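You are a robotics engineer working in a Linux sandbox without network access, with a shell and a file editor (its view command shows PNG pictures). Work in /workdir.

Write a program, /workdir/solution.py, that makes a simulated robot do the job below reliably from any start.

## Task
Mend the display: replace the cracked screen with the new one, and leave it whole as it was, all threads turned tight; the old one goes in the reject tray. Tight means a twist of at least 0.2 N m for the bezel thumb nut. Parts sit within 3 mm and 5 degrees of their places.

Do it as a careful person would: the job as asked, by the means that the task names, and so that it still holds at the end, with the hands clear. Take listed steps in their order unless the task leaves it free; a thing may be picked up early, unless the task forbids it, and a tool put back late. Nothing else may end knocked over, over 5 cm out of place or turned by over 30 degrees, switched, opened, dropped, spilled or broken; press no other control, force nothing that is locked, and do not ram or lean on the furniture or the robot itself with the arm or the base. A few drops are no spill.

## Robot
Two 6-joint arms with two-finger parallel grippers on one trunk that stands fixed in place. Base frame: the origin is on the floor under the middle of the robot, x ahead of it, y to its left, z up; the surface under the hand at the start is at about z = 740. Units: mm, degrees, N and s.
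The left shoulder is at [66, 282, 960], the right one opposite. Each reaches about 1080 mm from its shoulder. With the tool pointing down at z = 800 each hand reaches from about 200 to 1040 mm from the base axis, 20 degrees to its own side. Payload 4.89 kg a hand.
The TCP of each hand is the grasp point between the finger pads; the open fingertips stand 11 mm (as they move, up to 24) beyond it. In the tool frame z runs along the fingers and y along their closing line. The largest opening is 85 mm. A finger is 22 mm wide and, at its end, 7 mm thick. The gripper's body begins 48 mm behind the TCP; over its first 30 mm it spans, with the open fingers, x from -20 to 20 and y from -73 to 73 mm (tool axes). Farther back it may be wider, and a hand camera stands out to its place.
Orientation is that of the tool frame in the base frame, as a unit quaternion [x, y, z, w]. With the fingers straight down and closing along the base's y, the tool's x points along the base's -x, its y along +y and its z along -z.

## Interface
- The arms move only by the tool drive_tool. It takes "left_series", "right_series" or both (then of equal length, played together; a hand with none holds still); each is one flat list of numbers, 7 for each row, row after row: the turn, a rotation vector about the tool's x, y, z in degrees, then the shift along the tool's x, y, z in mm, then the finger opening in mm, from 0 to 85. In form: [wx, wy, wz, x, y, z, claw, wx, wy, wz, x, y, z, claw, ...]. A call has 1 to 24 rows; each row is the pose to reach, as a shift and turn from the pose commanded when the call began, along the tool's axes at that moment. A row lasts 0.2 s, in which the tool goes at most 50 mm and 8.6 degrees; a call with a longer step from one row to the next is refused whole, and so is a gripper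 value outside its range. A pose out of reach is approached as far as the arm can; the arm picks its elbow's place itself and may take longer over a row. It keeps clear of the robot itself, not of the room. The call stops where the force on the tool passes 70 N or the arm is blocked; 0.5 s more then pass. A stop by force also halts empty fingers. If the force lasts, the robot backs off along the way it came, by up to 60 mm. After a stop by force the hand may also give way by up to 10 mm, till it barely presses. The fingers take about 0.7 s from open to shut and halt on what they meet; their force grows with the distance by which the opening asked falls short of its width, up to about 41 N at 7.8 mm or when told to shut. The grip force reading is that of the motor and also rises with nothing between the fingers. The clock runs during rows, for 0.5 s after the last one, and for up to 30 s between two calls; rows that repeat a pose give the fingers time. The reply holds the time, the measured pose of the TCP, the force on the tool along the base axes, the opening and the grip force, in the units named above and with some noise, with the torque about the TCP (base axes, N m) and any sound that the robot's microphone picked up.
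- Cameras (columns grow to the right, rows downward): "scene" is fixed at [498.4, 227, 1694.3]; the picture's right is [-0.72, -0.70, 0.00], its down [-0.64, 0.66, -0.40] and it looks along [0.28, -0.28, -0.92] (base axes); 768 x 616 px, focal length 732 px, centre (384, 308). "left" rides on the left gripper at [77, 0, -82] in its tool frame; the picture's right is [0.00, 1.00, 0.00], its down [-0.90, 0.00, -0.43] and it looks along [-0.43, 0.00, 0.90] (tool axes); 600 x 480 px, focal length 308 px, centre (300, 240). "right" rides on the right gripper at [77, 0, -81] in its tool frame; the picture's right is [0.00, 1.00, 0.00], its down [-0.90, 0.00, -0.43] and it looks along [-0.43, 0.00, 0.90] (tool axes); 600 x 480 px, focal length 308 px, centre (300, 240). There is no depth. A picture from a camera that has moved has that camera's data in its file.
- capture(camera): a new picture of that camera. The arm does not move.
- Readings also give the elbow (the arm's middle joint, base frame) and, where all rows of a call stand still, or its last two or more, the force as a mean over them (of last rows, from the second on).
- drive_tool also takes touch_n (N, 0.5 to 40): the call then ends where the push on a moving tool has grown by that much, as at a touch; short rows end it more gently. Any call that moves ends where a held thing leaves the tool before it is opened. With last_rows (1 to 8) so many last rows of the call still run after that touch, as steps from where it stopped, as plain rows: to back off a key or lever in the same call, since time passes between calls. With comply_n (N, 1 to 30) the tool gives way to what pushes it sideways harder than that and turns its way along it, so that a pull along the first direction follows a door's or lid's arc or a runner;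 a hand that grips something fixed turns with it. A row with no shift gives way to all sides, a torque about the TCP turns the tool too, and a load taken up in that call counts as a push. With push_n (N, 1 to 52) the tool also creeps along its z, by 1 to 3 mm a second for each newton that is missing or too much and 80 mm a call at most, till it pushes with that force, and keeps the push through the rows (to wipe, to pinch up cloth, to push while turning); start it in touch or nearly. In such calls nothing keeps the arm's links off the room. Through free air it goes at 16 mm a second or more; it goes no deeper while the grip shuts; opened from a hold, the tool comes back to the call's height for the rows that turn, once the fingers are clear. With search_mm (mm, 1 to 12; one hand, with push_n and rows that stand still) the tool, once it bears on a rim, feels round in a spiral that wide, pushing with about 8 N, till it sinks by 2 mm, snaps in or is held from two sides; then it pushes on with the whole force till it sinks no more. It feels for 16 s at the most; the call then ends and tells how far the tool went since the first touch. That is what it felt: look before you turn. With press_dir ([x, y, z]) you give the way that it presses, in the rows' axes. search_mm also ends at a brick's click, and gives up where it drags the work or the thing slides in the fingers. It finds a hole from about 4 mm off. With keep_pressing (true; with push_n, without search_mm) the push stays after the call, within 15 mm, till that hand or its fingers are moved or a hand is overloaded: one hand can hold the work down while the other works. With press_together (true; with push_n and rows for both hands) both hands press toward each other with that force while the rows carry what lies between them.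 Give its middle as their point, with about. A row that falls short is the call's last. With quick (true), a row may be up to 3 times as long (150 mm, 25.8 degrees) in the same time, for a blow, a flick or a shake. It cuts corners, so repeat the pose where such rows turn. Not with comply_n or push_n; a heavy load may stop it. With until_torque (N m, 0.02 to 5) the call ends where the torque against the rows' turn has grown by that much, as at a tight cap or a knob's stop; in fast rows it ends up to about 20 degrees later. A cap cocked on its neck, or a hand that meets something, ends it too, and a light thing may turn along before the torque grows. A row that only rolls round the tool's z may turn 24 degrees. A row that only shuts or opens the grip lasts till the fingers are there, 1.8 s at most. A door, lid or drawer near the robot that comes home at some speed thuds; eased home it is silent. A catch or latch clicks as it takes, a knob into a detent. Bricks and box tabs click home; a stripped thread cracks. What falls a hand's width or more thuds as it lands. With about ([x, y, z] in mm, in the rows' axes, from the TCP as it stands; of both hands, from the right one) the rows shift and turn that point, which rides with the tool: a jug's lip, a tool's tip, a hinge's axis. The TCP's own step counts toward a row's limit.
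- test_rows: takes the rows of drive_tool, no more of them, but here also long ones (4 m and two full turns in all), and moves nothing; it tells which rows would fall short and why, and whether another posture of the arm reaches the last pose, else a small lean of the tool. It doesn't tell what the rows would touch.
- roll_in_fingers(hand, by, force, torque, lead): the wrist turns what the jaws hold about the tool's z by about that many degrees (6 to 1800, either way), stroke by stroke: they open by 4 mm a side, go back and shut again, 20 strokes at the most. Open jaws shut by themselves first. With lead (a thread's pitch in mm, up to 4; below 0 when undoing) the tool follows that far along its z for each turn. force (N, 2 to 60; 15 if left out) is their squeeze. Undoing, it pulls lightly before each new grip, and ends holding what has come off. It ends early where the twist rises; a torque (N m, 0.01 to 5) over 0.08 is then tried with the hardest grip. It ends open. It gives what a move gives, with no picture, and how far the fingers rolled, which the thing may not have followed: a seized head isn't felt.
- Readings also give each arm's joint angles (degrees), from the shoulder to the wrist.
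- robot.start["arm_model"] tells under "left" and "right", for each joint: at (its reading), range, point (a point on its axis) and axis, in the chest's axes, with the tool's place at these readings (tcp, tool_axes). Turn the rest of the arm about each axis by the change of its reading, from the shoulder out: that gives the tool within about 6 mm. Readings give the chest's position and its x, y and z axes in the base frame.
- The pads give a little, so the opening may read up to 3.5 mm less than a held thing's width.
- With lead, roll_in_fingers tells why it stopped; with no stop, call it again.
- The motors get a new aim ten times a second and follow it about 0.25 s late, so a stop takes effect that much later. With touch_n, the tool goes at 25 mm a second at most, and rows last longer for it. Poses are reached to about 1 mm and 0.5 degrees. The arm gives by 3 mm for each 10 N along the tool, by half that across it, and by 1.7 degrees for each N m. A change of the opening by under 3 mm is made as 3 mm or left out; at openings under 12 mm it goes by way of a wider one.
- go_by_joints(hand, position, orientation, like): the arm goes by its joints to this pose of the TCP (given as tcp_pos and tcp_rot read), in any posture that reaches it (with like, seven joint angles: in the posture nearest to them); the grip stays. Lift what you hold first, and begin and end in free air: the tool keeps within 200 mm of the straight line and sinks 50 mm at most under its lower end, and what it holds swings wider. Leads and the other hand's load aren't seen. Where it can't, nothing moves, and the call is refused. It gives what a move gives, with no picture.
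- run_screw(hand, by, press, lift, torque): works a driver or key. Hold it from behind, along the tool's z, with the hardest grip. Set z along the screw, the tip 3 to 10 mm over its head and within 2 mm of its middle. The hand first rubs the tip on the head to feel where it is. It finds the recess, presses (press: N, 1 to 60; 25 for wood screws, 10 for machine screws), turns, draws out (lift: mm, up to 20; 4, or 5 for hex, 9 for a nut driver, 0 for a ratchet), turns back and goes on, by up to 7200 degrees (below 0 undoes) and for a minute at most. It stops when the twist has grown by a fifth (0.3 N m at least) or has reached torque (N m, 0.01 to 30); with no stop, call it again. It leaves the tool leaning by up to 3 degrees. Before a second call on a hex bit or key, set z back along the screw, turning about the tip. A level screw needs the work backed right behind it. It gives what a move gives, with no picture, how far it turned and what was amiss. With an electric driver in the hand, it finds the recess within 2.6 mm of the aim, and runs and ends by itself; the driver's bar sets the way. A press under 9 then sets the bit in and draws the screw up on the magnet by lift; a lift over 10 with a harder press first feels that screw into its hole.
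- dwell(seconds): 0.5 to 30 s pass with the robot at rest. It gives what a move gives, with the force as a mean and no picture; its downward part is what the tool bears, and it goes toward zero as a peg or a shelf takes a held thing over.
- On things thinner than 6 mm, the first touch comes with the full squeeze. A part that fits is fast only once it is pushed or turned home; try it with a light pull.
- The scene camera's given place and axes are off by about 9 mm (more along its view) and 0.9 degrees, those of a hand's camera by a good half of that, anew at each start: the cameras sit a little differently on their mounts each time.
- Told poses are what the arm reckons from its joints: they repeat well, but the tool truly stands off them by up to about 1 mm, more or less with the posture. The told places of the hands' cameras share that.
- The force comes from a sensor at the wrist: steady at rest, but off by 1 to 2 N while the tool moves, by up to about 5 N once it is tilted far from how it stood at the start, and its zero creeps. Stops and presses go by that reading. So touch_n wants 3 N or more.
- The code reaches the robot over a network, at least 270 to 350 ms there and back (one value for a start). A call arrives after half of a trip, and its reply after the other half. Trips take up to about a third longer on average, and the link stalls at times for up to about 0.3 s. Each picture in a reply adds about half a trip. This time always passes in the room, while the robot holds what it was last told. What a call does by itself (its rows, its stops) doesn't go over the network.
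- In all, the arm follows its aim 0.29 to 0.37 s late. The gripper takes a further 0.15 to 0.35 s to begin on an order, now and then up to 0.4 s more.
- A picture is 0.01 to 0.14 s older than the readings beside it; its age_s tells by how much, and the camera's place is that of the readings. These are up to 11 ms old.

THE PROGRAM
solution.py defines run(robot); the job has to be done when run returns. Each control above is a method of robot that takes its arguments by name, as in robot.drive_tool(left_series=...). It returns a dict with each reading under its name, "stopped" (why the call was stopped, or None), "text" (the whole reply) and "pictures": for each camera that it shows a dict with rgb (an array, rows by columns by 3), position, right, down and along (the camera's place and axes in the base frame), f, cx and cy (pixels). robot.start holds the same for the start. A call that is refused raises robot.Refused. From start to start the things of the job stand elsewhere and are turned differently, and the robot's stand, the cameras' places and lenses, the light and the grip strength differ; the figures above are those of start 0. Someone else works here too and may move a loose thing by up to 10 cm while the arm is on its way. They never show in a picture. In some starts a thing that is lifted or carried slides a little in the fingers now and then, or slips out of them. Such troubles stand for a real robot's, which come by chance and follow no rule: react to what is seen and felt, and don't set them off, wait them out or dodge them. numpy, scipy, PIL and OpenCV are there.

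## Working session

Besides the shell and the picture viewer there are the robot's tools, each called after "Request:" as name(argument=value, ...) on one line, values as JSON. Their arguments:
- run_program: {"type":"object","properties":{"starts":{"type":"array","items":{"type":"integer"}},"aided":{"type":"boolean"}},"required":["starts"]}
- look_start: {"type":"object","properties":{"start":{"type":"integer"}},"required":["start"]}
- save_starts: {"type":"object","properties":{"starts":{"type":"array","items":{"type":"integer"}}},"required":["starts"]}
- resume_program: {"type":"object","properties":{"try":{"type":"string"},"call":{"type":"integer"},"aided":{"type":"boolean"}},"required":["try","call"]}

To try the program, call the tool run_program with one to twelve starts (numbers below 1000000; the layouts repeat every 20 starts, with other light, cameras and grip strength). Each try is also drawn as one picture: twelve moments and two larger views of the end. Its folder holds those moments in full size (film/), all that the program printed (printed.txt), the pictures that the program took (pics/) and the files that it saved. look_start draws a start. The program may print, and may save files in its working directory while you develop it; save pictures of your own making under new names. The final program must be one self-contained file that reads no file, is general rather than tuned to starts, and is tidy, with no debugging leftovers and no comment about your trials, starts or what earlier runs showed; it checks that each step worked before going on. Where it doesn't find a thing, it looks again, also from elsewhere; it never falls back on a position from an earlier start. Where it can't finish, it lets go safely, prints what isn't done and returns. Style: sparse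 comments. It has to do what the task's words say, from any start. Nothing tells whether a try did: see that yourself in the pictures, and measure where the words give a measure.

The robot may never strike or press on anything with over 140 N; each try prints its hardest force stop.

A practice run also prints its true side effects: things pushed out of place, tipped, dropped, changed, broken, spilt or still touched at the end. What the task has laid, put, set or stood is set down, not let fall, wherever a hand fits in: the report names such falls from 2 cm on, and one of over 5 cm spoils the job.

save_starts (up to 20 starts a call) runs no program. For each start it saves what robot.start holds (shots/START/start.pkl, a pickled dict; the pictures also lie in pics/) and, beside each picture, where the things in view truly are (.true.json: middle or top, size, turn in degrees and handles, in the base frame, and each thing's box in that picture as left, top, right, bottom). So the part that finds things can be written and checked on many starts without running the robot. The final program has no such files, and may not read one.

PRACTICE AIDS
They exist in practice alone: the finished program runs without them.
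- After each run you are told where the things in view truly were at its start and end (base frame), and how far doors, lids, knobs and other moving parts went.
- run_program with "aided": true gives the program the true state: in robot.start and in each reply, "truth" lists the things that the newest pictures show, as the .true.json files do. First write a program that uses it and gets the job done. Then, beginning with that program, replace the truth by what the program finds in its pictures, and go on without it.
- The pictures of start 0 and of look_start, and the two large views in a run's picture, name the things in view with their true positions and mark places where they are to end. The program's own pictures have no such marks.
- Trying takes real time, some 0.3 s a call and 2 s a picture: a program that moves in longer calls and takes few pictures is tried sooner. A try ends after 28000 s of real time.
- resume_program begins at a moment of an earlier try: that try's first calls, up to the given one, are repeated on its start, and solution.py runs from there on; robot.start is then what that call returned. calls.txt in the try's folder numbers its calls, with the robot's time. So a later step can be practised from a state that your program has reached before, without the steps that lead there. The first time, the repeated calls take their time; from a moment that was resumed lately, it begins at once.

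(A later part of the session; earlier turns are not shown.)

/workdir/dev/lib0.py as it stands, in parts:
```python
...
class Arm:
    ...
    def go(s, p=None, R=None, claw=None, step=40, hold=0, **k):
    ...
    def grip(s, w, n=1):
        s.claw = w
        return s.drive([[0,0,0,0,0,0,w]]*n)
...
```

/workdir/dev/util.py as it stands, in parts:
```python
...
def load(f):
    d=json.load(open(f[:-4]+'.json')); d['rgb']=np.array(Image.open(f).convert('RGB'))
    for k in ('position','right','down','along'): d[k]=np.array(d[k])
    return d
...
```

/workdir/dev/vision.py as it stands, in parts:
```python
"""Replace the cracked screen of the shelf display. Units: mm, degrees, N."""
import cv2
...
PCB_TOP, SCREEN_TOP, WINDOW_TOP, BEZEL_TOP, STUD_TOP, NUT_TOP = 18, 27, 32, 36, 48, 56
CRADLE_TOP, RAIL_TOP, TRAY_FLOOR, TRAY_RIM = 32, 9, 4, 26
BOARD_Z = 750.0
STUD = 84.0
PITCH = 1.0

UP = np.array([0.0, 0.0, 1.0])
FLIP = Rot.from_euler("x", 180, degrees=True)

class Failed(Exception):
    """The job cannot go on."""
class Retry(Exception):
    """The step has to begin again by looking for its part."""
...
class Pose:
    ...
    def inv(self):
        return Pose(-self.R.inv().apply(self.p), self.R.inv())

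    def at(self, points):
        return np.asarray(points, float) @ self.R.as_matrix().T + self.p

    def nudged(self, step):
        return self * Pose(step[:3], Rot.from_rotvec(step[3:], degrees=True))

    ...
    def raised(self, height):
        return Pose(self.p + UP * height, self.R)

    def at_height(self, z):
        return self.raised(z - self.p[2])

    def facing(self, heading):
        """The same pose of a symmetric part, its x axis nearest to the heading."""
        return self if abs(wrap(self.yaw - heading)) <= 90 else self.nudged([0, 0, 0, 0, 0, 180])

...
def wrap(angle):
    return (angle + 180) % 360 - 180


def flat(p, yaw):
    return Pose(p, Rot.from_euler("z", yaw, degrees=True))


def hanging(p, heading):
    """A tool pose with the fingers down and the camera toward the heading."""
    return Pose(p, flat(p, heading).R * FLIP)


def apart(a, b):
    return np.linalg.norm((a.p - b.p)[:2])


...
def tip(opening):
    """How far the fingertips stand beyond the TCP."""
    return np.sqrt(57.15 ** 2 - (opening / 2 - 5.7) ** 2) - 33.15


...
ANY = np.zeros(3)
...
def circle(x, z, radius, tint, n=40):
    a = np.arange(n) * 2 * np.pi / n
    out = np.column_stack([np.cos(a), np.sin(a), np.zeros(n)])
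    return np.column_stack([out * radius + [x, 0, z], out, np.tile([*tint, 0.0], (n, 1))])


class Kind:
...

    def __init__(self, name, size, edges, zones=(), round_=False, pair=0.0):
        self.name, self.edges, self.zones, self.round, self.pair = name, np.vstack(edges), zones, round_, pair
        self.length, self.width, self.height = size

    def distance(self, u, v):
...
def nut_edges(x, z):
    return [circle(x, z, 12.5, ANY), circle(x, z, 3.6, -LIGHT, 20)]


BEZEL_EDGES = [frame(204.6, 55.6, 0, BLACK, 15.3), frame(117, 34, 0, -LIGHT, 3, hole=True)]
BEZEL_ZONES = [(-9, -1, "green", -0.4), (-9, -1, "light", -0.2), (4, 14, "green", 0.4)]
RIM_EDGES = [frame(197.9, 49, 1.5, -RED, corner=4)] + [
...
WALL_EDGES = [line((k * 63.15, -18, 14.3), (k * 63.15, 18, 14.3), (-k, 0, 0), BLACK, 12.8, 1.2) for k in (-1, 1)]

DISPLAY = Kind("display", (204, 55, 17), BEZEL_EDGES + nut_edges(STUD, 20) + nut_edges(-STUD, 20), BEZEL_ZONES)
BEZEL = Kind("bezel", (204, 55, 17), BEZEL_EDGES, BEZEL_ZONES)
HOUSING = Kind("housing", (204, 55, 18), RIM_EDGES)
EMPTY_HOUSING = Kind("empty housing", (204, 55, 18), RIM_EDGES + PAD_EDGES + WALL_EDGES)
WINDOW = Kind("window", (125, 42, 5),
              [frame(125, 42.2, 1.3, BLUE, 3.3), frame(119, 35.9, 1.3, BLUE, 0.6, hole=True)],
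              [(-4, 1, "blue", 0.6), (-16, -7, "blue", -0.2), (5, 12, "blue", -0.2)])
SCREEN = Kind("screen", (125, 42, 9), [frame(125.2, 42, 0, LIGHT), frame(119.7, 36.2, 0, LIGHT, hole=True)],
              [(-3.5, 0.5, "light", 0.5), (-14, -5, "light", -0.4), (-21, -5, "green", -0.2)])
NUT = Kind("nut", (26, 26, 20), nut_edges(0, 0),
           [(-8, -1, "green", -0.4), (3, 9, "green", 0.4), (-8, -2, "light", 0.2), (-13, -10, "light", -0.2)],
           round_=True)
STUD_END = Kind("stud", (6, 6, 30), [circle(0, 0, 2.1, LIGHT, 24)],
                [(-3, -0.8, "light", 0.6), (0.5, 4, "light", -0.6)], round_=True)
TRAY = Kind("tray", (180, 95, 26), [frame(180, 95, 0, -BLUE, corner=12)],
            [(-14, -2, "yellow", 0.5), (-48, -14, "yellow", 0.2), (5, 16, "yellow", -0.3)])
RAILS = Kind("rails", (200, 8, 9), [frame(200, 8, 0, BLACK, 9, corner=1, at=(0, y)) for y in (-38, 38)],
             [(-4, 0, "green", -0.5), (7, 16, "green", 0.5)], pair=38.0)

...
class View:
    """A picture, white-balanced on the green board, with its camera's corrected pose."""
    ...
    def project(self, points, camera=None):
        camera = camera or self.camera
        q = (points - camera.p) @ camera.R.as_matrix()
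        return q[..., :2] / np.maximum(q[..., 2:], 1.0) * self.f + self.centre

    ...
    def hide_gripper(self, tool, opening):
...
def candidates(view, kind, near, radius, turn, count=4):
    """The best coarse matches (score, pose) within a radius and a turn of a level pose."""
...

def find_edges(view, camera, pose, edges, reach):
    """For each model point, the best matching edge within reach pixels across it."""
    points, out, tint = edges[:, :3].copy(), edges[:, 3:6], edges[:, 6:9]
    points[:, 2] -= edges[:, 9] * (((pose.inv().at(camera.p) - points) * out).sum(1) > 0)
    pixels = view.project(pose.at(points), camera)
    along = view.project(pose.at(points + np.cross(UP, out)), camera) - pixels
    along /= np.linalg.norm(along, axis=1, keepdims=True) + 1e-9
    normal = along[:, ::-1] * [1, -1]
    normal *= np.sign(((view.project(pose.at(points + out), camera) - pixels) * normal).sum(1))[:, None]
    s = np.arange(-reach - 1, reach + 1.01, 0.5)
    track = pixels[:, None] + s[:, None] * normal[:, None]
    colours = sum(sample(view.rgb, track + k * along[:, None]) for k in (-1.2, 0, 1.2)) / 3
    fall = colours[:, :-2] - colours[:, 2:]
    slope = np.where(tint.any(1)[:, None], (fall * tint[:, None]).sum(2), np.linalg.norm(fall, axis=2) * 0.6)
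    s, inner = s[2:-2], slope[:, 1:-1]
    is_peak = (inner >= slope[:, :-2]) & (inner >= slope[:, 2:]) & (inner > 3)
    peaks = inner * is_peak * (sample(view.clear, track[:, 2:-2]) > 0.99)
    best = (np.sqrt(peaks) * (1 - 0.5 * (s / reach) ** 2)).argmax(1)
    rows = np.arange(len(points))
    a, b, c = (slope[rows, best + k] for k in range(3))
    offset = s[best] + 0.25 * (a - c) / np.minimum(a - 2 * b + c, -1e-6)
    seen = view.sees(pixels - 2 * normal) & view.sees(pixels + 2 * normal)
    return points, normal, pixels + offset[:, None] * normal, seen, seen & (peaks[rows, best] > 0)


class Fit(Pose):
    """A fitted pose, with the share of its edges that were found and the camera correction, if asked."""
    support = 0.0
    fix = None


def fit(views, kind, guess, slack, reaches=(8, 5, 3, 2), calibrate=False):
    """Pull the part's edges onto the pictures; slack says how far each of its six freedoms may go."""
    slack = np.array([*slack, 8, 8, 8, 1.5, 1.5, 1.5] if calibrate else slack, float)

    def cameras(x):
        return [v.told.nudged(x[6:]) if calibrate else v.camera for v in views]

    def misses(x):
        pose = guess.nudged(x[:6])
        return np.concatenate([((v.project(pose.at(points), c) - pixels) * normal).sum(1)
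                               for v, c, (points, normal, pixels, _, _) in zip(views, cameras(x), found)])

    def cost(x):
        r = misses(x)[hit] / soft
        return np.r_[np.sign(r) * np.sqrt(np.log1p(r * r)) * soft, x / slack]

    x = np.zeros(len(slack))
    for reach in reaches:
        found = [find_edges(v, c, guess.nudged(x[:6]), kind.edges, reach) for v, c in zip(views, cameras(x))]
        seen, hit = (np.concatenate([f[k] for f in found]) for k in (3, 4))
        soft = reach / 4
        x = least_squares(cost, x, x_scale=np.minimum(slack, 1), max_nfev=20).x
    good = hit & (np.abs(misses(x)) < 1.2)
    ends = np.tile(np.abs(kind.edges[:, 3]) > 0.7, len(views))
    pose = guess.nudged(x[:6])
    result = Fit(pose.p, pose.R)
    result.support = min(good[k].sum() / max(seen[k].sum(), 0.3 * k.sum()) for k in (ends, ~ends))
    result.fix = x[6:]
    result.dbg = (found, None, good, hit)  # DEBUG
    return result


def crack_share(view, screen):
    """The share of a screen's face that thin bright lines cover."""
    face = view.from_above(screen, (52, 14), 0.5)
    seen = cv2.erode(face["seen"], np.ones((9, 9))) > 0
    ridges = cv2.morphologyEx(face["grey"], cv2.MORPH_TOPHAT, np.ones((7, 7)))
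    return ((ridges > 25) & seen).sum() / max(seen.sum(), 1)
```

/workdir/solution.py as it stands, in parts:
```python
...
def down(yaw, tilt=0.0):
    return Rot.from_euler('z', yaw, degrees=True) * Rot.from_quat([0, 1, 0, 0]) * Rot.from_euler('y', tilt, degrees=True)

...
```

```bash
cd /workdir; cp dev/vision.py dev/vision_old.py; python - <<'E'
s=open('dev/vision.py').read()
a=s.index("class Fit(Pose):"); b=s.index("def crack_share")
new='''class Fit(Pose):
    """A fitted pose, with the edges that it rests on and their share of those in sight."""

    def __init__(self, pose, view, edges, support):
        super().__init__(pose.p, pose.R)
        self.view, self.edges, self.support = view, edges, support


def misses(view, pose, edges, camera=None):
    points, normal, pixels = edges
    return ((view.project(pose.at(points), camera) - pixels) * normal).sum(1)


def softened(r, scale):
    return np.sign(r) * np.sqrt(np.log1p((r / scale) ** 2)) * scale


def fit(view, kind, guess, slack=FREE, reaches=(8, 5, 3, 2)):
    """Pull the part's edges onto the picture; slack says how far each of its six freedoms may go."""
    slack = np.array(slack, float)
    if kind.round:
        slack[3:] = np.minimum(slack[3:], (0.3, 0.3, 0.001))
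    step = np.zeros(6)
    for reach in reaches:
        edges, seen, hit = find_edges(view, guess.nudged(step), kind.edges, reach)
        step = least_squares(
            lambda x: np.r_[softened(misses(view, guess.nudged(x), edges)[hit], reach / 4), x / slack],
            step, x_scale=np.minimum(slack, 1), max_nfev=20).x
    pose = guess.nudged(step)
    good = hit & (np.abs(misses(view, pose, edges)) < 1.2)
    ends = np.abs(kind.edges[:, 3]) > 0.7
    support = min(good[k].sum() / max(seen[k].sum(), 0.3 * k.sum()) for k in (ends, ~ends))
    result = Fit(pose, view, [e[good] for e in edges], support)
    result.dbg = (edges[0], seen, good, kind)  # DEBUG
    return result


def spot(view, kind, near, radius, turn, heights=None, plausible=lambda pose: True):
    """The best fit of a part at or round a pose, or None."""
    fits = [f for f in [fit(view, kind, near)] if plausible(f)]
    if not any(f.support > kind.sure for f in fits):
        for z in heights or [near.p[2]]:
            guesses = candidates(view, kind, flat(near.p, near.yaw).at_height(z), radius, turn)
            fits += filter(plausible, [fit(view, kind, pose) for score, pose in guesses if score > 0.15])
    fits = [f for f in fits if f.support > kind.least]
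    return max(fits, key=lambda f: f.support - apart(f, near) / 500, default=None)


def levelled(found, kind, heights, tolerance=2.2):
    """The fit again with the part level, if it lies at one of these heights."""
    z = min(heights, key=lambda z: abs(z - found.p[2]))
    if found.tilt > 1.8 or abs(z - found.p[2]) > tolerance * (3 if kind.round else 1):
        return found
    camera = found.view.camera.p
    p = camera + (found.p - camera) * (z - camera[2]) / (found.p[2] - camera[2])
    return fit(found.view, kind, flat(p, found.yaw), LEVEL, (5, 3, 2))


def calibrate(fits, guess):
    """The camera correction with which all fits of one part agree, and the part's pose."""
    slack = np.array([20, 20, 0.01, 0.1, 0.1, 5, 8, 8, 8, 1.5, 1.5, 1.5])

    def cost(x):
        r = [misses(f.view, guess.nudged(x[:6]), f.edges, f.view.told.nudged(x[6:])) for f in fits]
        return np.r_[softened(np.concatenate(r), scale), x / slack]

    x = np.zeros(12)
    for scale in (20, 0.6):
        x = least_squares(cost, x, x_scale=np.minimum(slack, 1)).x
    return x[6:], guess.nudged(x[:6]), np.median(np.abs(cost(x)))


'''
s=s[:a]+new+s[b:]
s=s.replace("def find_edges(view, camera, pose, edges, reach):","def find_edges(view, pose, edges, reach):")
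s=s.replace("pose.inv().at(camera.p)","pose.inv().at(view.camera.p)")
s=s.replace("view.project(pose.at(points), camera)\n    along = view.project(pose.at(points + np.cross(UP, out)), camera)","view.project(pose.at(points))\n    along = view.project(pose.at(points + np.cross(UP, out)))")
s=s.replace("view.project(pose.at(points + out), camera)","view.project(pose.at(points + out))")
s=s.replace("return points, normal, pixels + offset[:, None] * normal, seen, seen","return (points, normal, pixels + offset[:, None] * normal), seen, seen")
s=s.replace('''FLIP = Rot''','''FREE = (6, 6, 6, 3, 3, 4)
LEVEL = (6, 6, 0.001, 0.001, 0.001, 4)
FLIP = Rot''')
s=s.replace('''    def __init__(self, name, size, edges, zones=(), round_=False, pair=0.0):
        self.name, self.edges, self.zones, self.round, self.pair = name, np.vstack(edges), zones, round_, pair
        self.length, self.width, self.height = size
''','''    def __init__(self, name, size, edges, zones=(), bite=0.0, least=0.6, round_=False, pair=0.0):
        self.name, self.edges, self.zones, self.round, self.pair = name, np.vstack(edges), zones, round_, pair
        self.length, self.width, self.height = size
        self.bite, self.least, self.sure = bite, least, least + 0.2
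''')
s=s.replace('''BEZEL_ZONES = [''','''HOLE_EDGES = [circle(k * STUD, 0, 4.0, ANY, 32) for k in (-1, 1)]
BEZEL_ZONES = [''')
s=s.replace('''nut_edges(-STUD, 20), BEZEL_ZONES)''','''nut_edges(-STUD, 20), BEZEL_ZONES,
               least=0.45)''')
s=s.replace('''BEZEL_EDGES, BEZEL_ZONES)''','''BEZEL_EDGES + HOLE_EDGES, BEZEL_ZONES, bite=12.5, least=0.45)''')
s=s.replace('''(5, 12, "blue", -0.2)])''','''(5, 12, "blue", -0.2)], bite=3.7)''')
s=s.replace('''(-21, -5, "green", -0.2)])''','''(-21, -5, "green", -0.2)], bite=6.0)''')
s=s.replace('''(-13, -10, "light", -0.2)],
           round_=True)''','''(-13, -10, "light", -0.2)],
           bite=14.0, least=0.55, round_=True)''')
s=s.replace('''(5, 16, "yellow", -0.3)])''','''(5, 16, "yellow", -0.3)], least=0.4)''')
s=s.replace('''pair=38.0)''','''least=0.35, pair=38.5)''').replace("for y in (-38, 38)","for y in (-38.5, 38.5)")
s=s.replace('''RIM_EDGES)
''','''RIM_EDGES, least=0.45)
''').replace("PAD_EDGES + WALL_EDGES)","PAD_EDGES + WALL_EDGES, least=0.45)")
open('dev/vision.py','w').write(s)
E
cat > dev/arm.py <<'E'


# ---------------------------------------------------------------- arms

class Arm:
    """One arm: the pose it was last told (aim), its readings, its camera and what it holds."""

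    def __init__(self, robot, name):
        self.robot, self.name, self.side = robot, name, 1 if name == "left" else -1
        self.outward = 180 - 90 * self.side
        self.root = np.add(robot.start["chest position"], robot.start["arm_model"][name]["point"][0])
        self.read(robot.start)
        self.aim, self.claw = self.pose, min(self.opening, 85.0)
        self.mount = self.pose.inv() * View(robot.start["pictures"][name]).told
        self.fix = np.zeros(6)
        self.site = self.load = self.grip = None

    def read(self, reply):
        position, rotation, force, moment, self.opening, joints = (
            reply[f"{self.name}_{key}"]
            for key in ("tcp_pos", "tcp_rot", "wrist_force", "moment", "opening", "joint angles"))
        self.pose = Pose(position, Rot.from_quat(rotation))
        self.force, self.moment = np.array(force), np.array(moment)
        self.mid_heading = 180 - self.side * joints[0]
        self.heading = self.mid_heading + self.side * joints[6]
        self.stopped = reply["stopped"]

    def spare_reach(self, p):
        """How much farther out the hanging hand could go at this point."""
        limit = np.hypot(np.sqrt(817 ** 2 - (p[2] + 242 - self.root[2]) ** 2) + 100, 133)
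        return limit - np.linalg.norm((p - self.root)[:2])

    def within_reach(self, p):
        inward = (self.root - p) * [1, 1, 0]
        return p + inward / np.linalg.norm(inward) * max(0.0, 12 - self.spare_reach(p))

    def play(self, poses, turns=None, **options):
        """Run poses as rows, and keep track of the aim where the call stops early."""
        steps = [self.aim.inv() * pose for pose in poses]
        turns = turns or [step.R.as_rotvec(degrees=True) for step in steps]
        series = [float(v) for step, turn in zip(steps, turns) for v in (*turn, *step.p, self.claw)]
        self.read(self.robot.drive_tool(**{f"{self.name}_series": series}, **options))
        start, self.aim = self.aim, poses[-1]
        if self.stopped:
            way = self.aim.p - start.p
            share = np.clip((self.pose.p - start.p) @ way / max(way @ way, 1e-6), 0, 1)
            turn = Rot.from_euler("z", wrap(self.pose.yaw - self.aim.yaw) * (abs(turns[-1][2]) > 5), degrees=True)
            self.aim = Pose(start.p + share * way, turn * self.aim.R)
        if np.linalg.norm(self.aim.p - self.pose.p) > 4 or "push_n" in options:
            self.aim = self.pose
        if self.load and self.opening < self.load.kind.width - 6:
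            self.lose()

    def lose(self):
        part, self.load = self.load, None
        part.pose = flat(self.aim.at(self.grip.p), (self.aim * self.grip).yaw)
        raise Retry(f"the {part.name} slipped out of the fingers")

    def move(self, goal, claw=None, step=35.0, touch=None):
        """Go straight to a pose, the wrist turning within its range. Returns whether it touched."""
        self.claw = self.claw if claw is None else claw
        start = self.aim
        heading = self.heading + wrap(start.yaw - self.heading)
        turn = goal.yaw - heading
        leans = [(hanging(p.p, p.yaw).inv() * p).R.as_rotvec(degrees=True) for p in (start, goal)]
        way = goal.p - start.p
        rows = int(max(np.linalg.norm(way) / step, (abs(turn) + np.linalg.norm(leans[1] - leans[0])) / 8)) + 1
        path = [hanging(start.p + way * t, heading + turn * t).nudged([0, 0, 0, *(leans[0] * (1 - t) + leans[1] * t)])
                for t in np.arange(1, rows + 1) / rows]
        path += [] if touch else path[-1:]
        for first in range(0, len(path), 20):
            self.play(path[first:first + 20], **({"touch_n": touch} if touch else {}))
            if self.stopped and touch:
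                return True
            if self.stopped:
                raise Retry(f"the {self.name} arm was stopped: {self.stopped}")
        if np.linalg.norm(goal.p - self.pose.p) > 4:
            raise Retry(f"the {self.name} arm does not reach {goal.p.round()}")
        if not touch and np.linalg.norm(way) > 20:
            drift = self.aim.inv() * self.pose
            self.aim = self.aim.nudged(0.15 * np.r_[drift.p, drift.R.as_rotvec(degrees=True)])
        return False

    def lift(self, height, step=35.0):
        self.move(self.aim.raised(height), step=step)

    def set_claw(self, opening):
        self.claw = opening
        self.play([self.aim])

    def roll(self, angle, step, climb, **options):
        """Turn the hand about its own axis, counter-clockwise from above, while it climbs."""
        rows = int(np.ceil(abs(angle) / step))
        turns = [np.array([0.0, 0.0, -angle * i / rows]) for i in range(1, rows + 1)]
        self.play([self.aim.nudged([0, 0, climb * t[2] / angle, *t]) for t in turns], turns, **options)

    def wind_to(self, heading, climb=0.0):
        angle = heading - self.heading - wrap(self.aim.yaw - self.heading)
        if abs(angle) > 0.5:
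            self.roll(angle, 23.5, climb)

    def look(self):
        view = View(self.robot.capture(camera=self.name)["pictures"][self.name], self.fix)
        view.tool = view.told * self.mount.inv()
        view.hide_gripper(view.tool, self.opening)
        return view

    def travel(self, p, heading, claw=None, clear=CLEAR):
        """Go to a point, with the fingertips above all work on the way."""
        goal = hanging(self.within_reach(np.array(p, float)), heading)
        z = self.site.p[2] + clear + 24
        if apart(goal, self.aim) > 3 or abs(wrap(heading - self.aim.yaw)) > 3:
            if self.aim.p[2] < z - 2:
                self.move(self.aim.at_height(z))
            if goal.p[2] < z - 2:
                self.move(goal.at_height(z), claw)
        self.move(goal, claw)

    def release(self):
        part, self.load = self.load, None
        part.pose = self.pose * self.grip
        self.set_claw(part.kind.width + 12)
        self.lift(part.kind.bite + 8, step=8)
E
sed -i 's/^BOARD_Z = 750.0/CLEAR = NUT_TOP + 6\nBOARD_Z = 750.0/' dev/vision.py
```

```text
(no output)
```

```bash
cd /workdir; cat > dev/job.py <<'E'


# ---------------------------------------------------------------- the job

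class Part:
    """A loose part and where it was last known to be."""

    def __init__(self, name, kind, seat, pose=None, cracked=None):
        self.name, self.kind, self.seat, self.pose, self.cracked = name, kind, seat, pose, cracked


def on_board(arm, ahead, left, up):
    """A level pose along the display, counted from the board under the display's middle."""
    return flat(arm.site.at([ahead, left, up]), arm.site.yaw + 90)


class Job:
    def __init__(self, robot):
        self.robot = robot
        self.left, self.right = Arm(robot, "left"), Arm(robot, "right")
        self.nuts = {arm: Part(f"{arm.name} nut", NUT, NUT_TOP) for arm in (self.left, self.right)}
        self.bezel = Part("bezel", BEZEL, BEZEL_TOP)
        self.window = Part("window", WINDOW, WINDOW_TOP)
        self.old = Part("cracked screen", SCREEN, SCREEN_TOP, cracked=True)
        self.new = Part("new screen", SCREEN, SCREEN_TOP, cracked=False)
        self.tray = Part("tray", TRAY, TRAY_RIM)
        self.rails = Part("rails", RAILS, RAIL_TOP)
        self.pocket = None

    def steps(self):
        left, right = self.left, self.right
        return [("find the display with the left hand", left, self.survey),
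                ("find the display with the right hand", right, self.survey),
                ("undo the right nut", right, self.undo_nut),
                ("set the right nut aside", right, self.park_nut),
                ("undo the left nut", left, self.undo_nut),
                ("set the left nut aside", left, self.park_nut),
                ("take the bezel off", left, lambda arm: self.park(arm, self.bezel, 48)),
                ("take the window out", left, lambda arm: self.park(arm, self.window, -48)),
                ("put the cracked screen in the tray", right, self.reject),
                ("put the new screen in", right, lambda arm: self.refit(arm, self.new, EMPTY_HOUSING)),
                ("put the window back", left, lambda arm: self.refit(arm, self.window, HOUSING)),
                ("put the bezel back", left, lambda arm: self.refit(arm, self.bezel, HOUSING)),
                ("put the left nut on", left, self.start_nut),
                ("tighten the left nut", left, self.tighten),
                ("put the right nut on", right, self.start_nut),
                ("tighten the right nut", right, self.tighten)]

    # ---- finding things

    def rough_display(self, arm):
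        """Yield likely places of the display: from the first pictures, then from new ones."""
        if self.left.site:
            yield on_board(self.left, 0, 0, BEZEL_TOP)
        middle = flat((750, 0, BOARD_Z + BEZEL_TOP), 90)
        views = {name: View(picture) for name, picture in self.robot.start["pictures"].items()}
        for hand in (self.left, self.right):
            views[hand.name].hide_gripper(views[hand.name].told * hand.mount.inv(), 85)
        found = [candidates(view, DISPLAY, middle, 300, 45, 1)[0] for view in views.values()]
        yield from (pose for score, pose in sorted(found, key=lambda c: -c[0]) if score > 0.35)
        for x, y in ((750, 50), (650, 200), (850, 200), (650, -50)):
            arm.move(hanging(arm.within_reach(np.array([x, y * arm.side, BOARD_Z + 280])), 180), 85)
            yield candidates(arm.look(), DISPLAY, middle, 300, 90, 1)[0][1].facing(90)

    def survey(self, arm):
        """Find the display, and true up the hand's camera on it from several sides and by touch."""
        for rough in self.rough_display(arm):
            arm.move(hanging(arm.within_reach(rough.p + UP * 130), arm.outward), 85)
            display = spot(arm.look(), DISPLAY, rough, 70, 20)
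            if display:
                break
        else:
            raise Failed("the display is not to be seen")
        fits = [display]
        for heading, ahead, height in ((180, 35, 80), (360 - arm.outward, 0, 75), (arm.outward, 0, 70)):
            arm.move(hanging(arm.within_reach(display.p + [ahead, 0, height]), heading))
            fits.append(spot(arm.look(), DISPLAY, display, 25, 6))
        if not all(fits):
            raise Retry("the display does not show clearly")
        arm.fix, display, _ = calibrate(fits, flat(display.p, display.yaw))
        nut = hanging(display.at([arm.side * STUD, 0, NUT_TOP - BEZEL_TOP + tip(0)]), arm.outward)
        arm.move(nut.at_height(arm.aim.p[2] + 10), 0)
        arm.move(nut.raised(14))
        if not arm.move(nut.raised(-14), step=2, touch=4):
            raise Retry("the fingers did not feel the nut")
        arm.lift(-1)
        board = arm.pose.p[2] - tip(0) - NUT_TOP
        arm.lift(15)
        arm.fix, display, misfit = calibrate(fits, display.at_height(board + BEZEL_TOP))
        if misfit > 0.6:
            raise Retry("the pictures of the display do not agree")
        arm.site = flat(display.at_height(board).p, display.yaw - 90)
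        if arm is self.left:
            for part in (self.bezel, self.window, self.old):
                part.pose = on_board(arm, 0, 0, part.seat)
            self.new.pose = on_board(arm, -60, -260, RAIL_TOP + SCREEN.height)
            self.tray.pose = on_board(arm, 70, -250, TRAY_RIM)
            self.rails.pose = flat(arm.site.at([50, 250, RAIL_TOP]), arm.site.yaw)

    def look_at(self, arm, p, height=55, heading=None):
        arm.travel(p + UP * height, heading or arm.outward, None if arm.load else 85)
        return arm.look()

    def view_display(self, arm):
        return self.look_at(arm, arm.site.at([0, 8 * arm.side, 0]), CLEAR + 24)

    def find(self, arm, part):
        """Look for a part where it was last seen and then round about, and measure it from close by."""
        kind, board, last = part.kind, arm.site.p[2], part.pose
        rests = [0] if kind in (TRAY, RAILS, NUT) else [0, RAIL_TOP, TRAY_FLOOR]
        heights = [board + rest + kind.height for rest in rests]

        def plausible(pose):
            if part.cracked is not None and (crack_share(pose.view, pose) > 0.025) != part.cracked:
                return False
            return pose.tilt < 25 and -6 < pose.p[2] - heights[0] < (10 if kind.round else 45)

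        def search(view, near, radius, turn):
            return spot(view, kind, near, radius, turn, [near.p[2], heights[0]], plausible)

        def close_look(pose):
            heading = arm.outward if kind is RAILS else self.heading(arm, part, pose)
            aside = flat(pose.p, heading).at([-45 if kind.round else 0, 0, 0])
            return self.look_at(arm, aside, max(board + CLEAR + 24 - pose.p[2], 60) + 50 * (kind in (TRAY, RAILS)), heading)

        found = search(close_look(last), last, 20, 12)
        for dx, dy in ((0, 0), (-70, 80), (70, 80), (70, -80), (-70, -80), (0, -160), (0, 160)):
            if found:
                break
            p = last.at_height(heights[0]).p + [dx, dy, 0]
            rough = search(self.look_at(arm, p, 170), flat(p, last.yaw), 150, 90)
            found = rough and search(close_look(rough), rough, 20, 12)
        if not found:
            raise Failed(f"the {part.name} is not to be seen")
        seated = apart(found, arm.site) < 4
        part.pose = levelled(found, kind, [board + part.seat] if seated else heights)
        return part.pose

    @staticmethod
    def heading(arm, part, pose):
        if part.kind.round:
            return arm.outward
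        heading = pose.facing(arm.outward).yaw
        return heading if 40 < heading < 320 else (heading + 180) % 360

    # ---- handling things

    def take(self, arm, part):
        if arm.load is part:
            return
        kind = part.kind
        found = self.find(arm, part)
        heading = self.heading(arm, part, found)
        found = flat(found.p, heading) if kind.round else found.facing(heading)
        along = 0.0
        while not kind.round and along < 28 and arm.spare_reach(arm.site.at([0, along * arm.side, 90])) < 12:
            along += 2
        goal = found * Pose([along, 0, tip(kind.width) - kind.bite], FLIP)
        arm.travel(goal.p + UP * (kind.bite + 8), heading, kind.width + 15)
        if arm.move(goal, step=3, touch=5):
            raise Retry(f"the fingers met something beside the {part.name}")
        for _ in range(3):
            if abs(goal.p[2] - arm.pose.p[2]) > 0.5:
                arm.lift(0.7 * (goal.p[2] - arm.pose.p[2]))
        arm.set_claw(0)
        if abs(arm.opening - kind.width) > 3.5:
            arm.set_claw(kind.width + 15)
            raise Retry(f"the fingers missed the {part.name}")
        arm.load, arm.grip = part, Pose((arm.pose.inv() * found).p * [1, 0, 1], FLIP)
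        arm.lift(kind.bite + 2, step=3)

    def check_grip(self, arm):
        """Measure how the part lies in the fingers. Returns its pose."""
        view, kind = arm.look(), arm.load.kind
        expected = view.tool * arm.grip
        found = spot(view, kind, expected, 20, 12, plausible=lambda pose: abs(pose.p[2] - expected.p[2]) < 12)
        if not found:
            raise Retry(f"the {arm.load.name} does not show in the fingers")
        found = levelled(found, kind, [expected.p[2]], 1.5)
        arm.grip = view.tool.inv() * found
        return found

    def carry(self, arm, target, hover):
        """Bring the held part over the studs to hover above its target."""
        height = arm.site.p[2] + STUD_TOP + 5 + arm.load.kind.height
        held = arm.aim * arm.grip
        if apart(held, target) > 4:
            arm.lift(max(0.0, height - held.p[2]), step=10)
            arm.move(target.at_height(height) * arm.grip.inv(), step=25)
        arm.move(target.raised(hover) * arm.grip.inv(), step=15)

    def lower(self, arm, target, below=4.0):
        """Lower the held part till it bears. Returns how far above the target it is then."""
        goal = target * arm.grip.inv()
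        if not arm.move(goal.raised(-below), step=1.2, touch=3.5):
            raise Retry(f"the {arm.load.name} found nothing to rest on")
        return arm.pose.p[2] - goal.p[2]

    def set_down(self, arm, target):
        target = target.facing(arm.outward)
        self.carry(arm, target, 12)
        self.check_grip(arm)
        arm.move(target.raised(6) * arm.grip.inv())
        if self.lower(arm, target, 8) > 4:
            raise Retry(f"something is in the way of the {arm.load.name}")
        arm.release()

    def insert(self, arm, target, rim):
        """Lower the held part into its seat, which begins rim above the target, feeling round for it."""
        target = target.facing(arm.outward)
        self.carry(arm, target, rim + 5)
        for x, y in SEARCH:
            self.check_grip(arm)
            shifted = target.shifted(x, y)
            arm.move(shifted.raised(rim + 2.5) * arm.grip.inv())
            if self.lower(arm, shifted) < min(rim / 2, 3):
                return
            arm.lift(3)
        raise Retry(f"the {arm.load.name} does not go in")

    # ---- taking apart

    def undo_nut(self, arm):
        part = self.nuts[arm]
        found = spot(self.view_display(arm), NUT, on_board(arm, 0, arm.side * STUD, NUT_TOP), 6, 0)
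        if not found:
            raise Retry(f"the {part.name} does not show")
        found = levelled(found, NUT, [arm.site.p[2] + NUT_TOP])
        arm.travel(found.p + UP * (tip(NUT.width) + 8), arm.outward, NUT_GAP)
        if arm.move(arm.aim.raised(-8 - NUT.bite), step=3, touch=5):
            raise Retry(f"the fingers met something beside the {part.name}")
        for stroke in range(1, 13):
            self.regrip_nut(arm, -STROKE / 2)
            arm.roll(STROKE, 23.6, PITCH * STROKE / 360 * (stroke <= 7))
            if stroke * STROKE > THREAD * 360 and self.nut_lifts_off(arm):
                arm.load, arm.grip = part, Pose([0, 0, tip(NUT.width) - NUT.bite], FLIP)
                arm.lift(7, step=3)
                return
        arm.set_claw(NUT_GAP)
        raise Failed(f"the {part.name} does not come off")

    def regrip_nut(self, arm, angle):
        if arm.claw != NUT_GAP:
            arm.set_claw(NUT_GAP)
        arm.wind_to(arm.mid_heading + angle)
        arm.set_claw(0)
        if abs(arm.opening - NUT.width) > 3.5:
            arm.set_claw(NUT_GAP)
            raise Retry("the fingers missed the nut")

    def nut_lifts_off(self, arm):
        """Lift a little, and see that the display stays down."""
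        before = fit(arm.look(), BEZEL, on_board(arm, 0, 0, BEZEL_TOP), (2, 2, 0.1, 0.1, 0.1, 1))
        arm.lift(4, step=1.5)
        after = fit(arm.look(), BEZEL, before, (0.1, 0.1, 3, 0.1, 2, 0.1))
        if after.at([arm.side * STUD, 0, 0])[2] - before.p[2] < 1.5:
            return True
        arm.lift(-4, step=1.5)
        return False

    def park_nut(self, arm):
        self.take(arm, self.nuts[arm])
        self.set_down(arm, on_board(arm, -82, 55 * arm.side, NUT.height))

    def park(self, arm, part, ahead):
        if not arm.load:
            self.find(arm, self.rails)
        self.take(arm, part)
        rails = self.rails.pose.facing(0)
        self.set_down(arm, flat(rails.at([ahead, 0, part.kind.height]), rails.yaw + 90))

    def reject(self, arm):
        if not arm.load:
            self.find(arm, self.tray)
        self.take(arm, self.old)
        self.set_down(arm, self.tray.pose.raised(TRAY_FLOOR + SCREEN.height - TRAY_RIM))

    # ---- putting together

    def measure_pocket(self, arm, kind):
        found = spot(self.view_display(arm), kind, on_board(arm, 0, 0, PCB_TOP), 0, 0)
        if not found:
            raise Retry("the housing does not show clearly")
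        return levelled(found, kind, [arm.site.p[2] + PCB_TOP], 4)

    def refit(self, arm, part, housing):
        if not arm.load:
            self.pocket = self.measure_pocket(arm, housing)
        target = self.pocket.raised(part.seat - PCB_TOP)
        self.take(arm, part)
        self.insert(arm, target, 16 if part is self.bezel else CRADLE_TOP - part.seat + part.kind.height)
        arm.release()
        found = spot(self.view_display(arm), part.kind, target, 10, 6)
        if not found or found.tilt > 1.8 or abs(found.p[2] - target.p[2]) > 2 or apart(found, target) > 2.5:
            raise Retry(f"the {part.name} does not lie in its seat")

    def start_nut(self, arm):
        if not arm.load:
            near = on_board(arm, 0, arm.side * STUD, STUD_TOP)
            found = spot(self.view_display(arm), STUD_END, near, 5, 0)
            if not found:
                raise Retry("the stud does not show")
            self.pocket = levelled(found, STUD_END, [near.p[2]], 4)
        self.take(arm, self.nuts[arm])
        self.insert(arm, flat(self.pocket.p + UP * (NUT.height - PILOT), arm.outward), PILOT)
        arm.load = None

    def tighten(self, arm):
        seated = arm.site.p[2] + NUT_TOP - NUT.bite + tip(NUT.width)
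        turned = 0.0
        while turned < (THREAD + 3) * 360:
            self.regrip_nut(arm, STROKE / 2)
            fast = turned + STROKE < (THREAD - 0.8) * 360
            for angle in [STROKE] if fast else [STROKE / 4] * 4:
                start = arm.heading
                sink = min(PITCH * angle / 360, arm.aim.p[2] - seated + 0.5)
                arm.roll(-angle, 23.6 if fast else 3.5, -sink, until_torque=0.15 if fast else TIGHT)
                turned += start - arm.heading
                if arm.stopped:
                    arm.set_claw(NUT_GAP)
                    arm.lift(NUT.bite + 8)
                    return
        arm.set_claw(NUT_GAP)
        raise Retry("the nut does not get tight")

    # ---- running

    def retire(self, arm):
        if arm.site:
            arm.travel(arm.site.at([-170, 330 * arm.side, 200]), 180, 85)

    def attempt(self, arm, step):
        for tries_left in range(5, -1, -1):
            try:
                return step(arm)
            except Retry as why:
                print(f"Trying again: {why}." if tries_left else f"Giving up: {why}.")
                if not tries_left:
                    raise Failed(str(why))

    def let_go(self, arm):
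        if arm.load:
            arm.move(arm.aim.raised(-70), step=2, touch=3.5)
            arm.release()


def run(robot):
    job = Job(robot)
    steps = job.steps()
    busy = None
    try:
        while steps:
            name, arm, step = steps[0]
            if busy and busy is not arm:
                job.retire(busy)
            busy = arm
            job.attempt(arm, step)
            steps.pop(0)
    except (Failed, Retry, robot.Refused) as why:
        print(f"Stopped: {why}. Not done: {'; '.join(name for name, _, _ in steps)}.")
        job.let_go(busy)
    job.retire(busy)
    if not steps:
        print("The display is mended.")
E
python - <<'E'
s=open('/workdir/dev/vision.py').read()
s=s.replace('PITCH = 1.0\n','''PITCH, THREAD, PILOT, TIGHT = 1.0, 6.4, 5.7, 0.3
STROKE, NUT_GAP = 330.0, 38.0
SEARCH = [(0, 0), (0, 0.6), (0, -0.6), (0.6, 0), (-0.6, 0), (0.8, 0.8), (-0.8, -0.8), (0.8, -0.8), (-0.8, 0.8)]
''')
open('/workdir/dev/vision.py','w').write(s)
E
cat > dev/debug.py <<'E'


# ================================================================ development add-on
import time as _time, traceback as _tb, pickle as _pk, os as _os
from PIL import Image as _Image
np.set_printoptions(suppress=True, precision=2, linewidth=200)
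_S = dict(clock=0, call=0, truth=[], n=0, ims=[], t0=_time.time())
_LOG = open('log.txt', 'w')
def log(*a):
    print(f"[{_S['call']} {_S['clock']:.0f}s]", *a, file=_LOG, flush=True)
def sp(p):
    if p is None: return 'None'
    return f'[{p.p[0]:.1f} {p.p[1]:.1f} {p.p[2]:.1f}] yaw {p.yaw:.2f} tilt {p.tilt:.2f}' + (f' sup {p.support:.2f}' if hasattr(p, 'support') else '')
def _draw(pose, text):
    view = pose.view; pts, seen, good, kind = pose.dbg
    im = (255 * (np.clip(view.rgb, 0, 255) / 255) ** 0.7) + (1 - view.clear[..., None]) * [30, 0, 30]
    im = im.clip(0, 255).astype('uint8')
    for u, s, g in zip(view.project(pose.at(pts)), seen, good):
        if s: cv2.circle(im, tuple(u.round().astype(int).tolist()), 0, (255, 255, 0) if g else (255, 0, 0), -1)
    cv2.putText(im, text, (2, 14), 0, 0.5, (255, 255, 255))
    _S['n'] += 1
    _Image.fromarray(im).save(f"fit_{_S['call']:04d}_{_S['n']:03d}.jpg", quality=90)
class _Robot:
    def __init__(s, r): s.r, s.start, s.Refused = r, r.start, r.Refused
    def __getattr__(s, name):
        def call(**k):
            rep = getattr(s.r, name)(**k)
            _S['call'] += 1; _S['clock'] = rep.get('clock', _S['clock'])
            if rep.get('truth'): _S['truth'] = rep['truth']
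            extra = [l for l in rep['text'].split('\n') if not l.startswith(('left_', 'right_', 'chest', 'clock', 'stopped'))] if name != 'capture' else []
            if extra: log('   TEXT', ' | '.join(extra)[:300])
            return rep
        return call
_TN = {'bezel': 'display bezel', 'display': 'display bezel', 'window': 'display window', 'screen': 'screen', 'nut': 'bezel thumb nut', 'tray': 'reject tray', 'housing': 'display housing', 'empty housing': 'display housing'}
def _truth(kind, pose):
    c = [t for t in _S['truth'] if _TN.get(kind.name, '?') in t['name'] and 'centre' in t]
    if not c: return ''
    t = min(c, key=lambda t: np.linalg.norm(np.array(t['centre']) - pose.p))
    return f" TRUE {t['centre']} yaw {t['yaw']} tilt {t.get('tilt')} z {t.get('foot_top_z')}"
def _wrap(owner, name, after=None, before=None):
    f = owner[name] if isinstance(owner, dict) else getattr(owner, name)
    def g(*a, **k):
        if before: before(*a, **k)
        r = f(*a, **k)
        if after: after(r, *a, **k)
        return r
    if isinstance(owner, dict): owner[name] = g
    else: setattr(owner, name, g)
def _spot(r, view, kind, near, *a, **k):
    log('  spot', kind.name, sp(r), _truth(kind, r or near), '' if r else 'near ' + sp(near))
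    _draw(r or fit(view, kind, near), f"{_S['call']} {kind.name} {sp(r)}")
_wrap(globals(), 'spot', _spot)
_wrap(globals(), 'levelled', lambda r, f, kind, *a, **k: log('  level', kind.name, sp(r) if r is not f else 'NOT LEVEL'))
_wrap(globals(), 'calibrate', lambda r, *a: log('  calib', r[0], sp(r[1]), round(r[2], 2)))
def _played(r, a, poses, turns=None, **k):
    log('   ', a.name[0], len(poses), k or '', 'claw', a.claw, 'tcp', a.pose.p, 'err', a.pose.p - a.aim.p, f'h {a.heading:.1f} tilt {a.pose.tilt:.1f}', 'F', a.force, 'M', a.moment, 'open', a.opening, (a.stopped or '')[:70])
_wrap(Arm, 'play', _played)
_wrap(Job, 'lower', lambda r, *a, **k: log('  lowered: above by', round(r, 2)))
_wrap(Job, 'check_grip', lambda r, s, arm: log('  grip', arm.grip.p, (arm.grip.R * FLIP.inv()).as_rotvec(degrees=True)))
def _step(s, arm, step):
    log('STEP', arm.name, getattr(step, '__name__', ''))
    st = {k: v for k, v in s.__dict__.items() if k != 'robot'}
    _save(s)
_wrap(Job, 'attempt', None, _step)
def _plain(o):
    if isinstance(o, Pose): return ('pose', o.p, o.R.as_quat())
    if isinstance(o, Part): return ('part', o.name)
    return o
def _parts(s): return [*s.nuts.values(), s.bezel, s.window, s.old, s.new, s.tray, s.rails]
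def _save(s):
    _S['step'] = _S.get('step', -1) + 1
    d = dict(call=_S['call'], step=_S['step'], parts={p.name: _plain(p.pose) for p in _parts(s)},
             arms={a.name: {k: _plain(getattr(a, k)) for k in ('aim', 'claw', 'mount', 'fix', 'site', 'load', 'grip')} for a in (s.left, s.right)})
    _pk.dump(d, open(f"state_{_S['step']:02d}.pkl", 'wb')); log('STATE', _S['step'])
def _restore(s, d):
    un = lambda o: o if not isinstance(o, tuple) else Pose(o[1], Rot.from_quat(o[2])) if o[0] == 'pose' else [p for p in _parts(s) if p.name == o[1]][0]
    for p in _parts(s): p.pose = un(d['parts'][p.name])
    for a in (s.left, s.right):
        for k, v in d['arms'][a.name].items(): setattr(a, k, un(v))
    _S['step'] = d['step'] - 1; _S['call'] = d['call']
    all_steps = s.steps()
    s.steps = lambda: all_steps[d['step']:_STOP]
_oldinit = Retry.__init__
def _retry(self, *a): _oldinit(self, *a); log('RETRY', *a)
Retry.__init__ = _retry
_run = run
def run(robot):
    r = _Robot(robot)
    if _RESUME:
        d = _pk.loads(_RESUME)
        pics = dict(robot.start.get('pictures', {}))
        r.start = dict(d['start'], **{k: v for k, v in robot.start.items() if k.startswith(('left_', 'right_', 'stopped'))})
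        _wrap(Job, '__init__', lambda _, s, rob: _restore(s, d))
    try:
        _run(r)
    except Exception:
        _tb.print_exc(); log(_tb.format_exc())
    print('sim', _S['clock'], 'real', round(_time.time() - _S['t0']), 'calls', _S['call'])
E
cat > dev/build.py <<'E'
"""build.py final | debug [state.pkl [stop_step]] [extra=file]"""
import sys,pickle,numpy as np,re
src=''.join(open(f'/workdir/dev/{n}.py').read() for n in ('vision','arm','job'))
args=[a for a in sys.argv[1:] if '=' not in a]; opts=dict(a.split('=') for a in sys.argv[1:] if '=' in a)
if args[0]=='final':
    src=''.join(l for l in src.splitlines(True) if '# DEBUG' not in l)
else:
    res=None; stop=None
    if len(args)>1:
        d=pickle.load(open(args[1],'rb')); n=int(re.search(r'start(\d+)',args[1]).group(1))%20
        st=pickle.load(open(f'/workdir/shots/{n}/start.pkl','rb')); st.pop('truth',None)
        for p in st['pictures'].values(): p['rgb']=np.zeros((8,8,3),'uint8')
        d['start']=st; res=pickle.dumps(d); print('resume after call',d['call'],'step',d['step'])
        stop=int(args[2]) if len(args)>2 else None
    src+=f'\n_RESUME={res!r}\n_STOP={stop!r}\n'+open('/workdir/dev/debug.py').read()
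    if 'extra' in opts: src+=open(opts['extra']).read()
open('/workdir/solution.py','w').write(src)
compile(src,'s','exec')
E
python dev/build.py debug; python -c "import pyflakes" ; cd /tmp && python -c "
import sys; sys.path.insert(0,'/workdir'); import solution"
```

```text
Traceback (most recent call last):
  File "<string>", line 1, in <module>
    import pyflakes
ModuleNotFoundError: No module named 'pyflakes'
```

Request:
run_program(starts=[0,14], aided=true)

```text
start 0: the program ran to its end; ended at 331 s after 132 calls; force stops 0; side effects: sd housing was pushed out of place; picture: runs/008_start0/film.png
truly, at the start (base frame, mm): new screen middle [703.0, -185.0, 763.0], turned -90.0 degrees; display window middle [763.0, 75.0, 779.0], turned -90.0 degrees; display bezel middle [763.0, 75.0, 777.0], turned -90.0 degrees; bezel thumb nut middle [763.0, 159.0, 796.0], turned -90.0 degrees; bezel thumb nut middle [763.0, -9.0, 796.0], turned -90.0 degrees; cracked screen middle [763.0, 75.0, 772.0], turned -90.0 degrees; reject tray top [843.0, -185.0, 754.0], turned -90.0 degrees; reject tray middle [843.0, -185.0, 763.0], turned -90.0 degrees; display housing middle [763.0, 75.0, 774.0], turned -90.0 degrees; display work board middle [803.0, 75.0, 766.0], turned -90.0 degrees
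truly, at the end (base frame, mm): new screen middle [702.0, -174.0, 763.0], turned -90.0 degrees; display window middle [691.0, 37.0, 779.0], turned 23.0 degrees; display bezel middle [690.0, 37.0, 779.0], turned 23.0 degrees; bezel thumb nut middle [614.0, 4.0, 796.0], turned 23.0 degrees; bezel thumb nut middle [768.0, 69.0, 801.0], turned 160.0 degrees; cracked screen middle [691.0, 37.0, 772.0], turned 23.0 degrees; reject tray top [841.0, -174.0, 754.0], turned -90.0 degrees; reject tray middle [841.0, -174.0, 763.0], turned -90.0 degrees; display housing middle [691.0, 37.0, 774.0], turned 23.0 degrees; display work board middle [802.0, 87.0, 766.0], turned -90.0 degrees
Trying again: the right arm does not reach [764.  -9. 833.].
Trying again: the right nut does not show.
Trying again: the right nut does not show.
Trying again: the right nut does not show.
Trying again: the right nut does not show.
Giving up: the right nut does not show.
Stopped: the right nut does not show. Not done: undo the right nut; set the right nut aside; undo the left nut; set the left nut aside; take the bezel off; take the window out; put the cracked screen in the tray; put the new screen in; put the window back; put the bezel back; put the left nut on; tighten the left nut; put the right nut on; tighten the right nut.
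sim 330.6 real 622 calls 132

start 14: the program ran to its end; ended at 236 s after 93 calls; force stops 0; side effects: sd housing was pushed out of place; picture: runs/008_start14/film.png
truly, at the start (base frame, mm): new screen middle [803.0, -235.0, 763.0], turned -90.0 degrees; display window middle [863.0, 25.0, 779.0], turned -90.0 degrees; display bezel middle [863.0, 25.0, 777.0], turned -90.0 degrees; bezel thumb nut middle [863.0, 109.0, 796.0], turned -90.0 degrees; bezel thumb nut middle [863.0, -59.0, 796.0], turned -90.0 degrees; cracked screen middle [863.0, 25.0, 772.0], turned -90.0 degrees; reject tray top [943.0, -235.0, 754.0], turned -90.0 degrees; display housing middle [863.0, 25.0, 774.0], turned -90.0 degrees; reject tray middle [943.0, -235.0, 763.0], turned -90.0 degrees
truly, at the end (base frame, mm): new screen middle [803.0, -235.0, 763.0], turned -90.0 degrees; display window middle [801.0, 23.0, 783.0], turned -79.0 degrees; display bezel middle [801.0, 23.0, 782.0], turned -79.0 degrees; bezel thumb nut middle [785.0, 106.0, 796.0], turned -79.0 degrees; bezel thumb nut middle [816.0, -59.0, 808.0], turned 179.0 degrees; cracked screen middle [801.0, 23.0, 776.0], turned -79.0 degrees; reject tray top [943.0, -235.0, 754.0], turned -90.0 degrees; reject tray middle [943.0, -235.0, 763.0], turned -90.0 degrees; display housing middle [801.0, 23.0, 778.0], turned -79.0 degrees; display work board middle [903.0, 25.0, 766.0], turned -90.0 degrees
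Stopped: row 1 steps farther than a row can; nothing moved. Not done: set the right nut aside; undo the left nut; set the left nut aside; take the bezel off; take the window out; put the cracked screen in the tray; put the new screen in; put the window back; put the bezel back; put the left nut on; tighten the left nut; put the right nut on; tighten the right nut.
sim 235.5 real 366 calls 92
```

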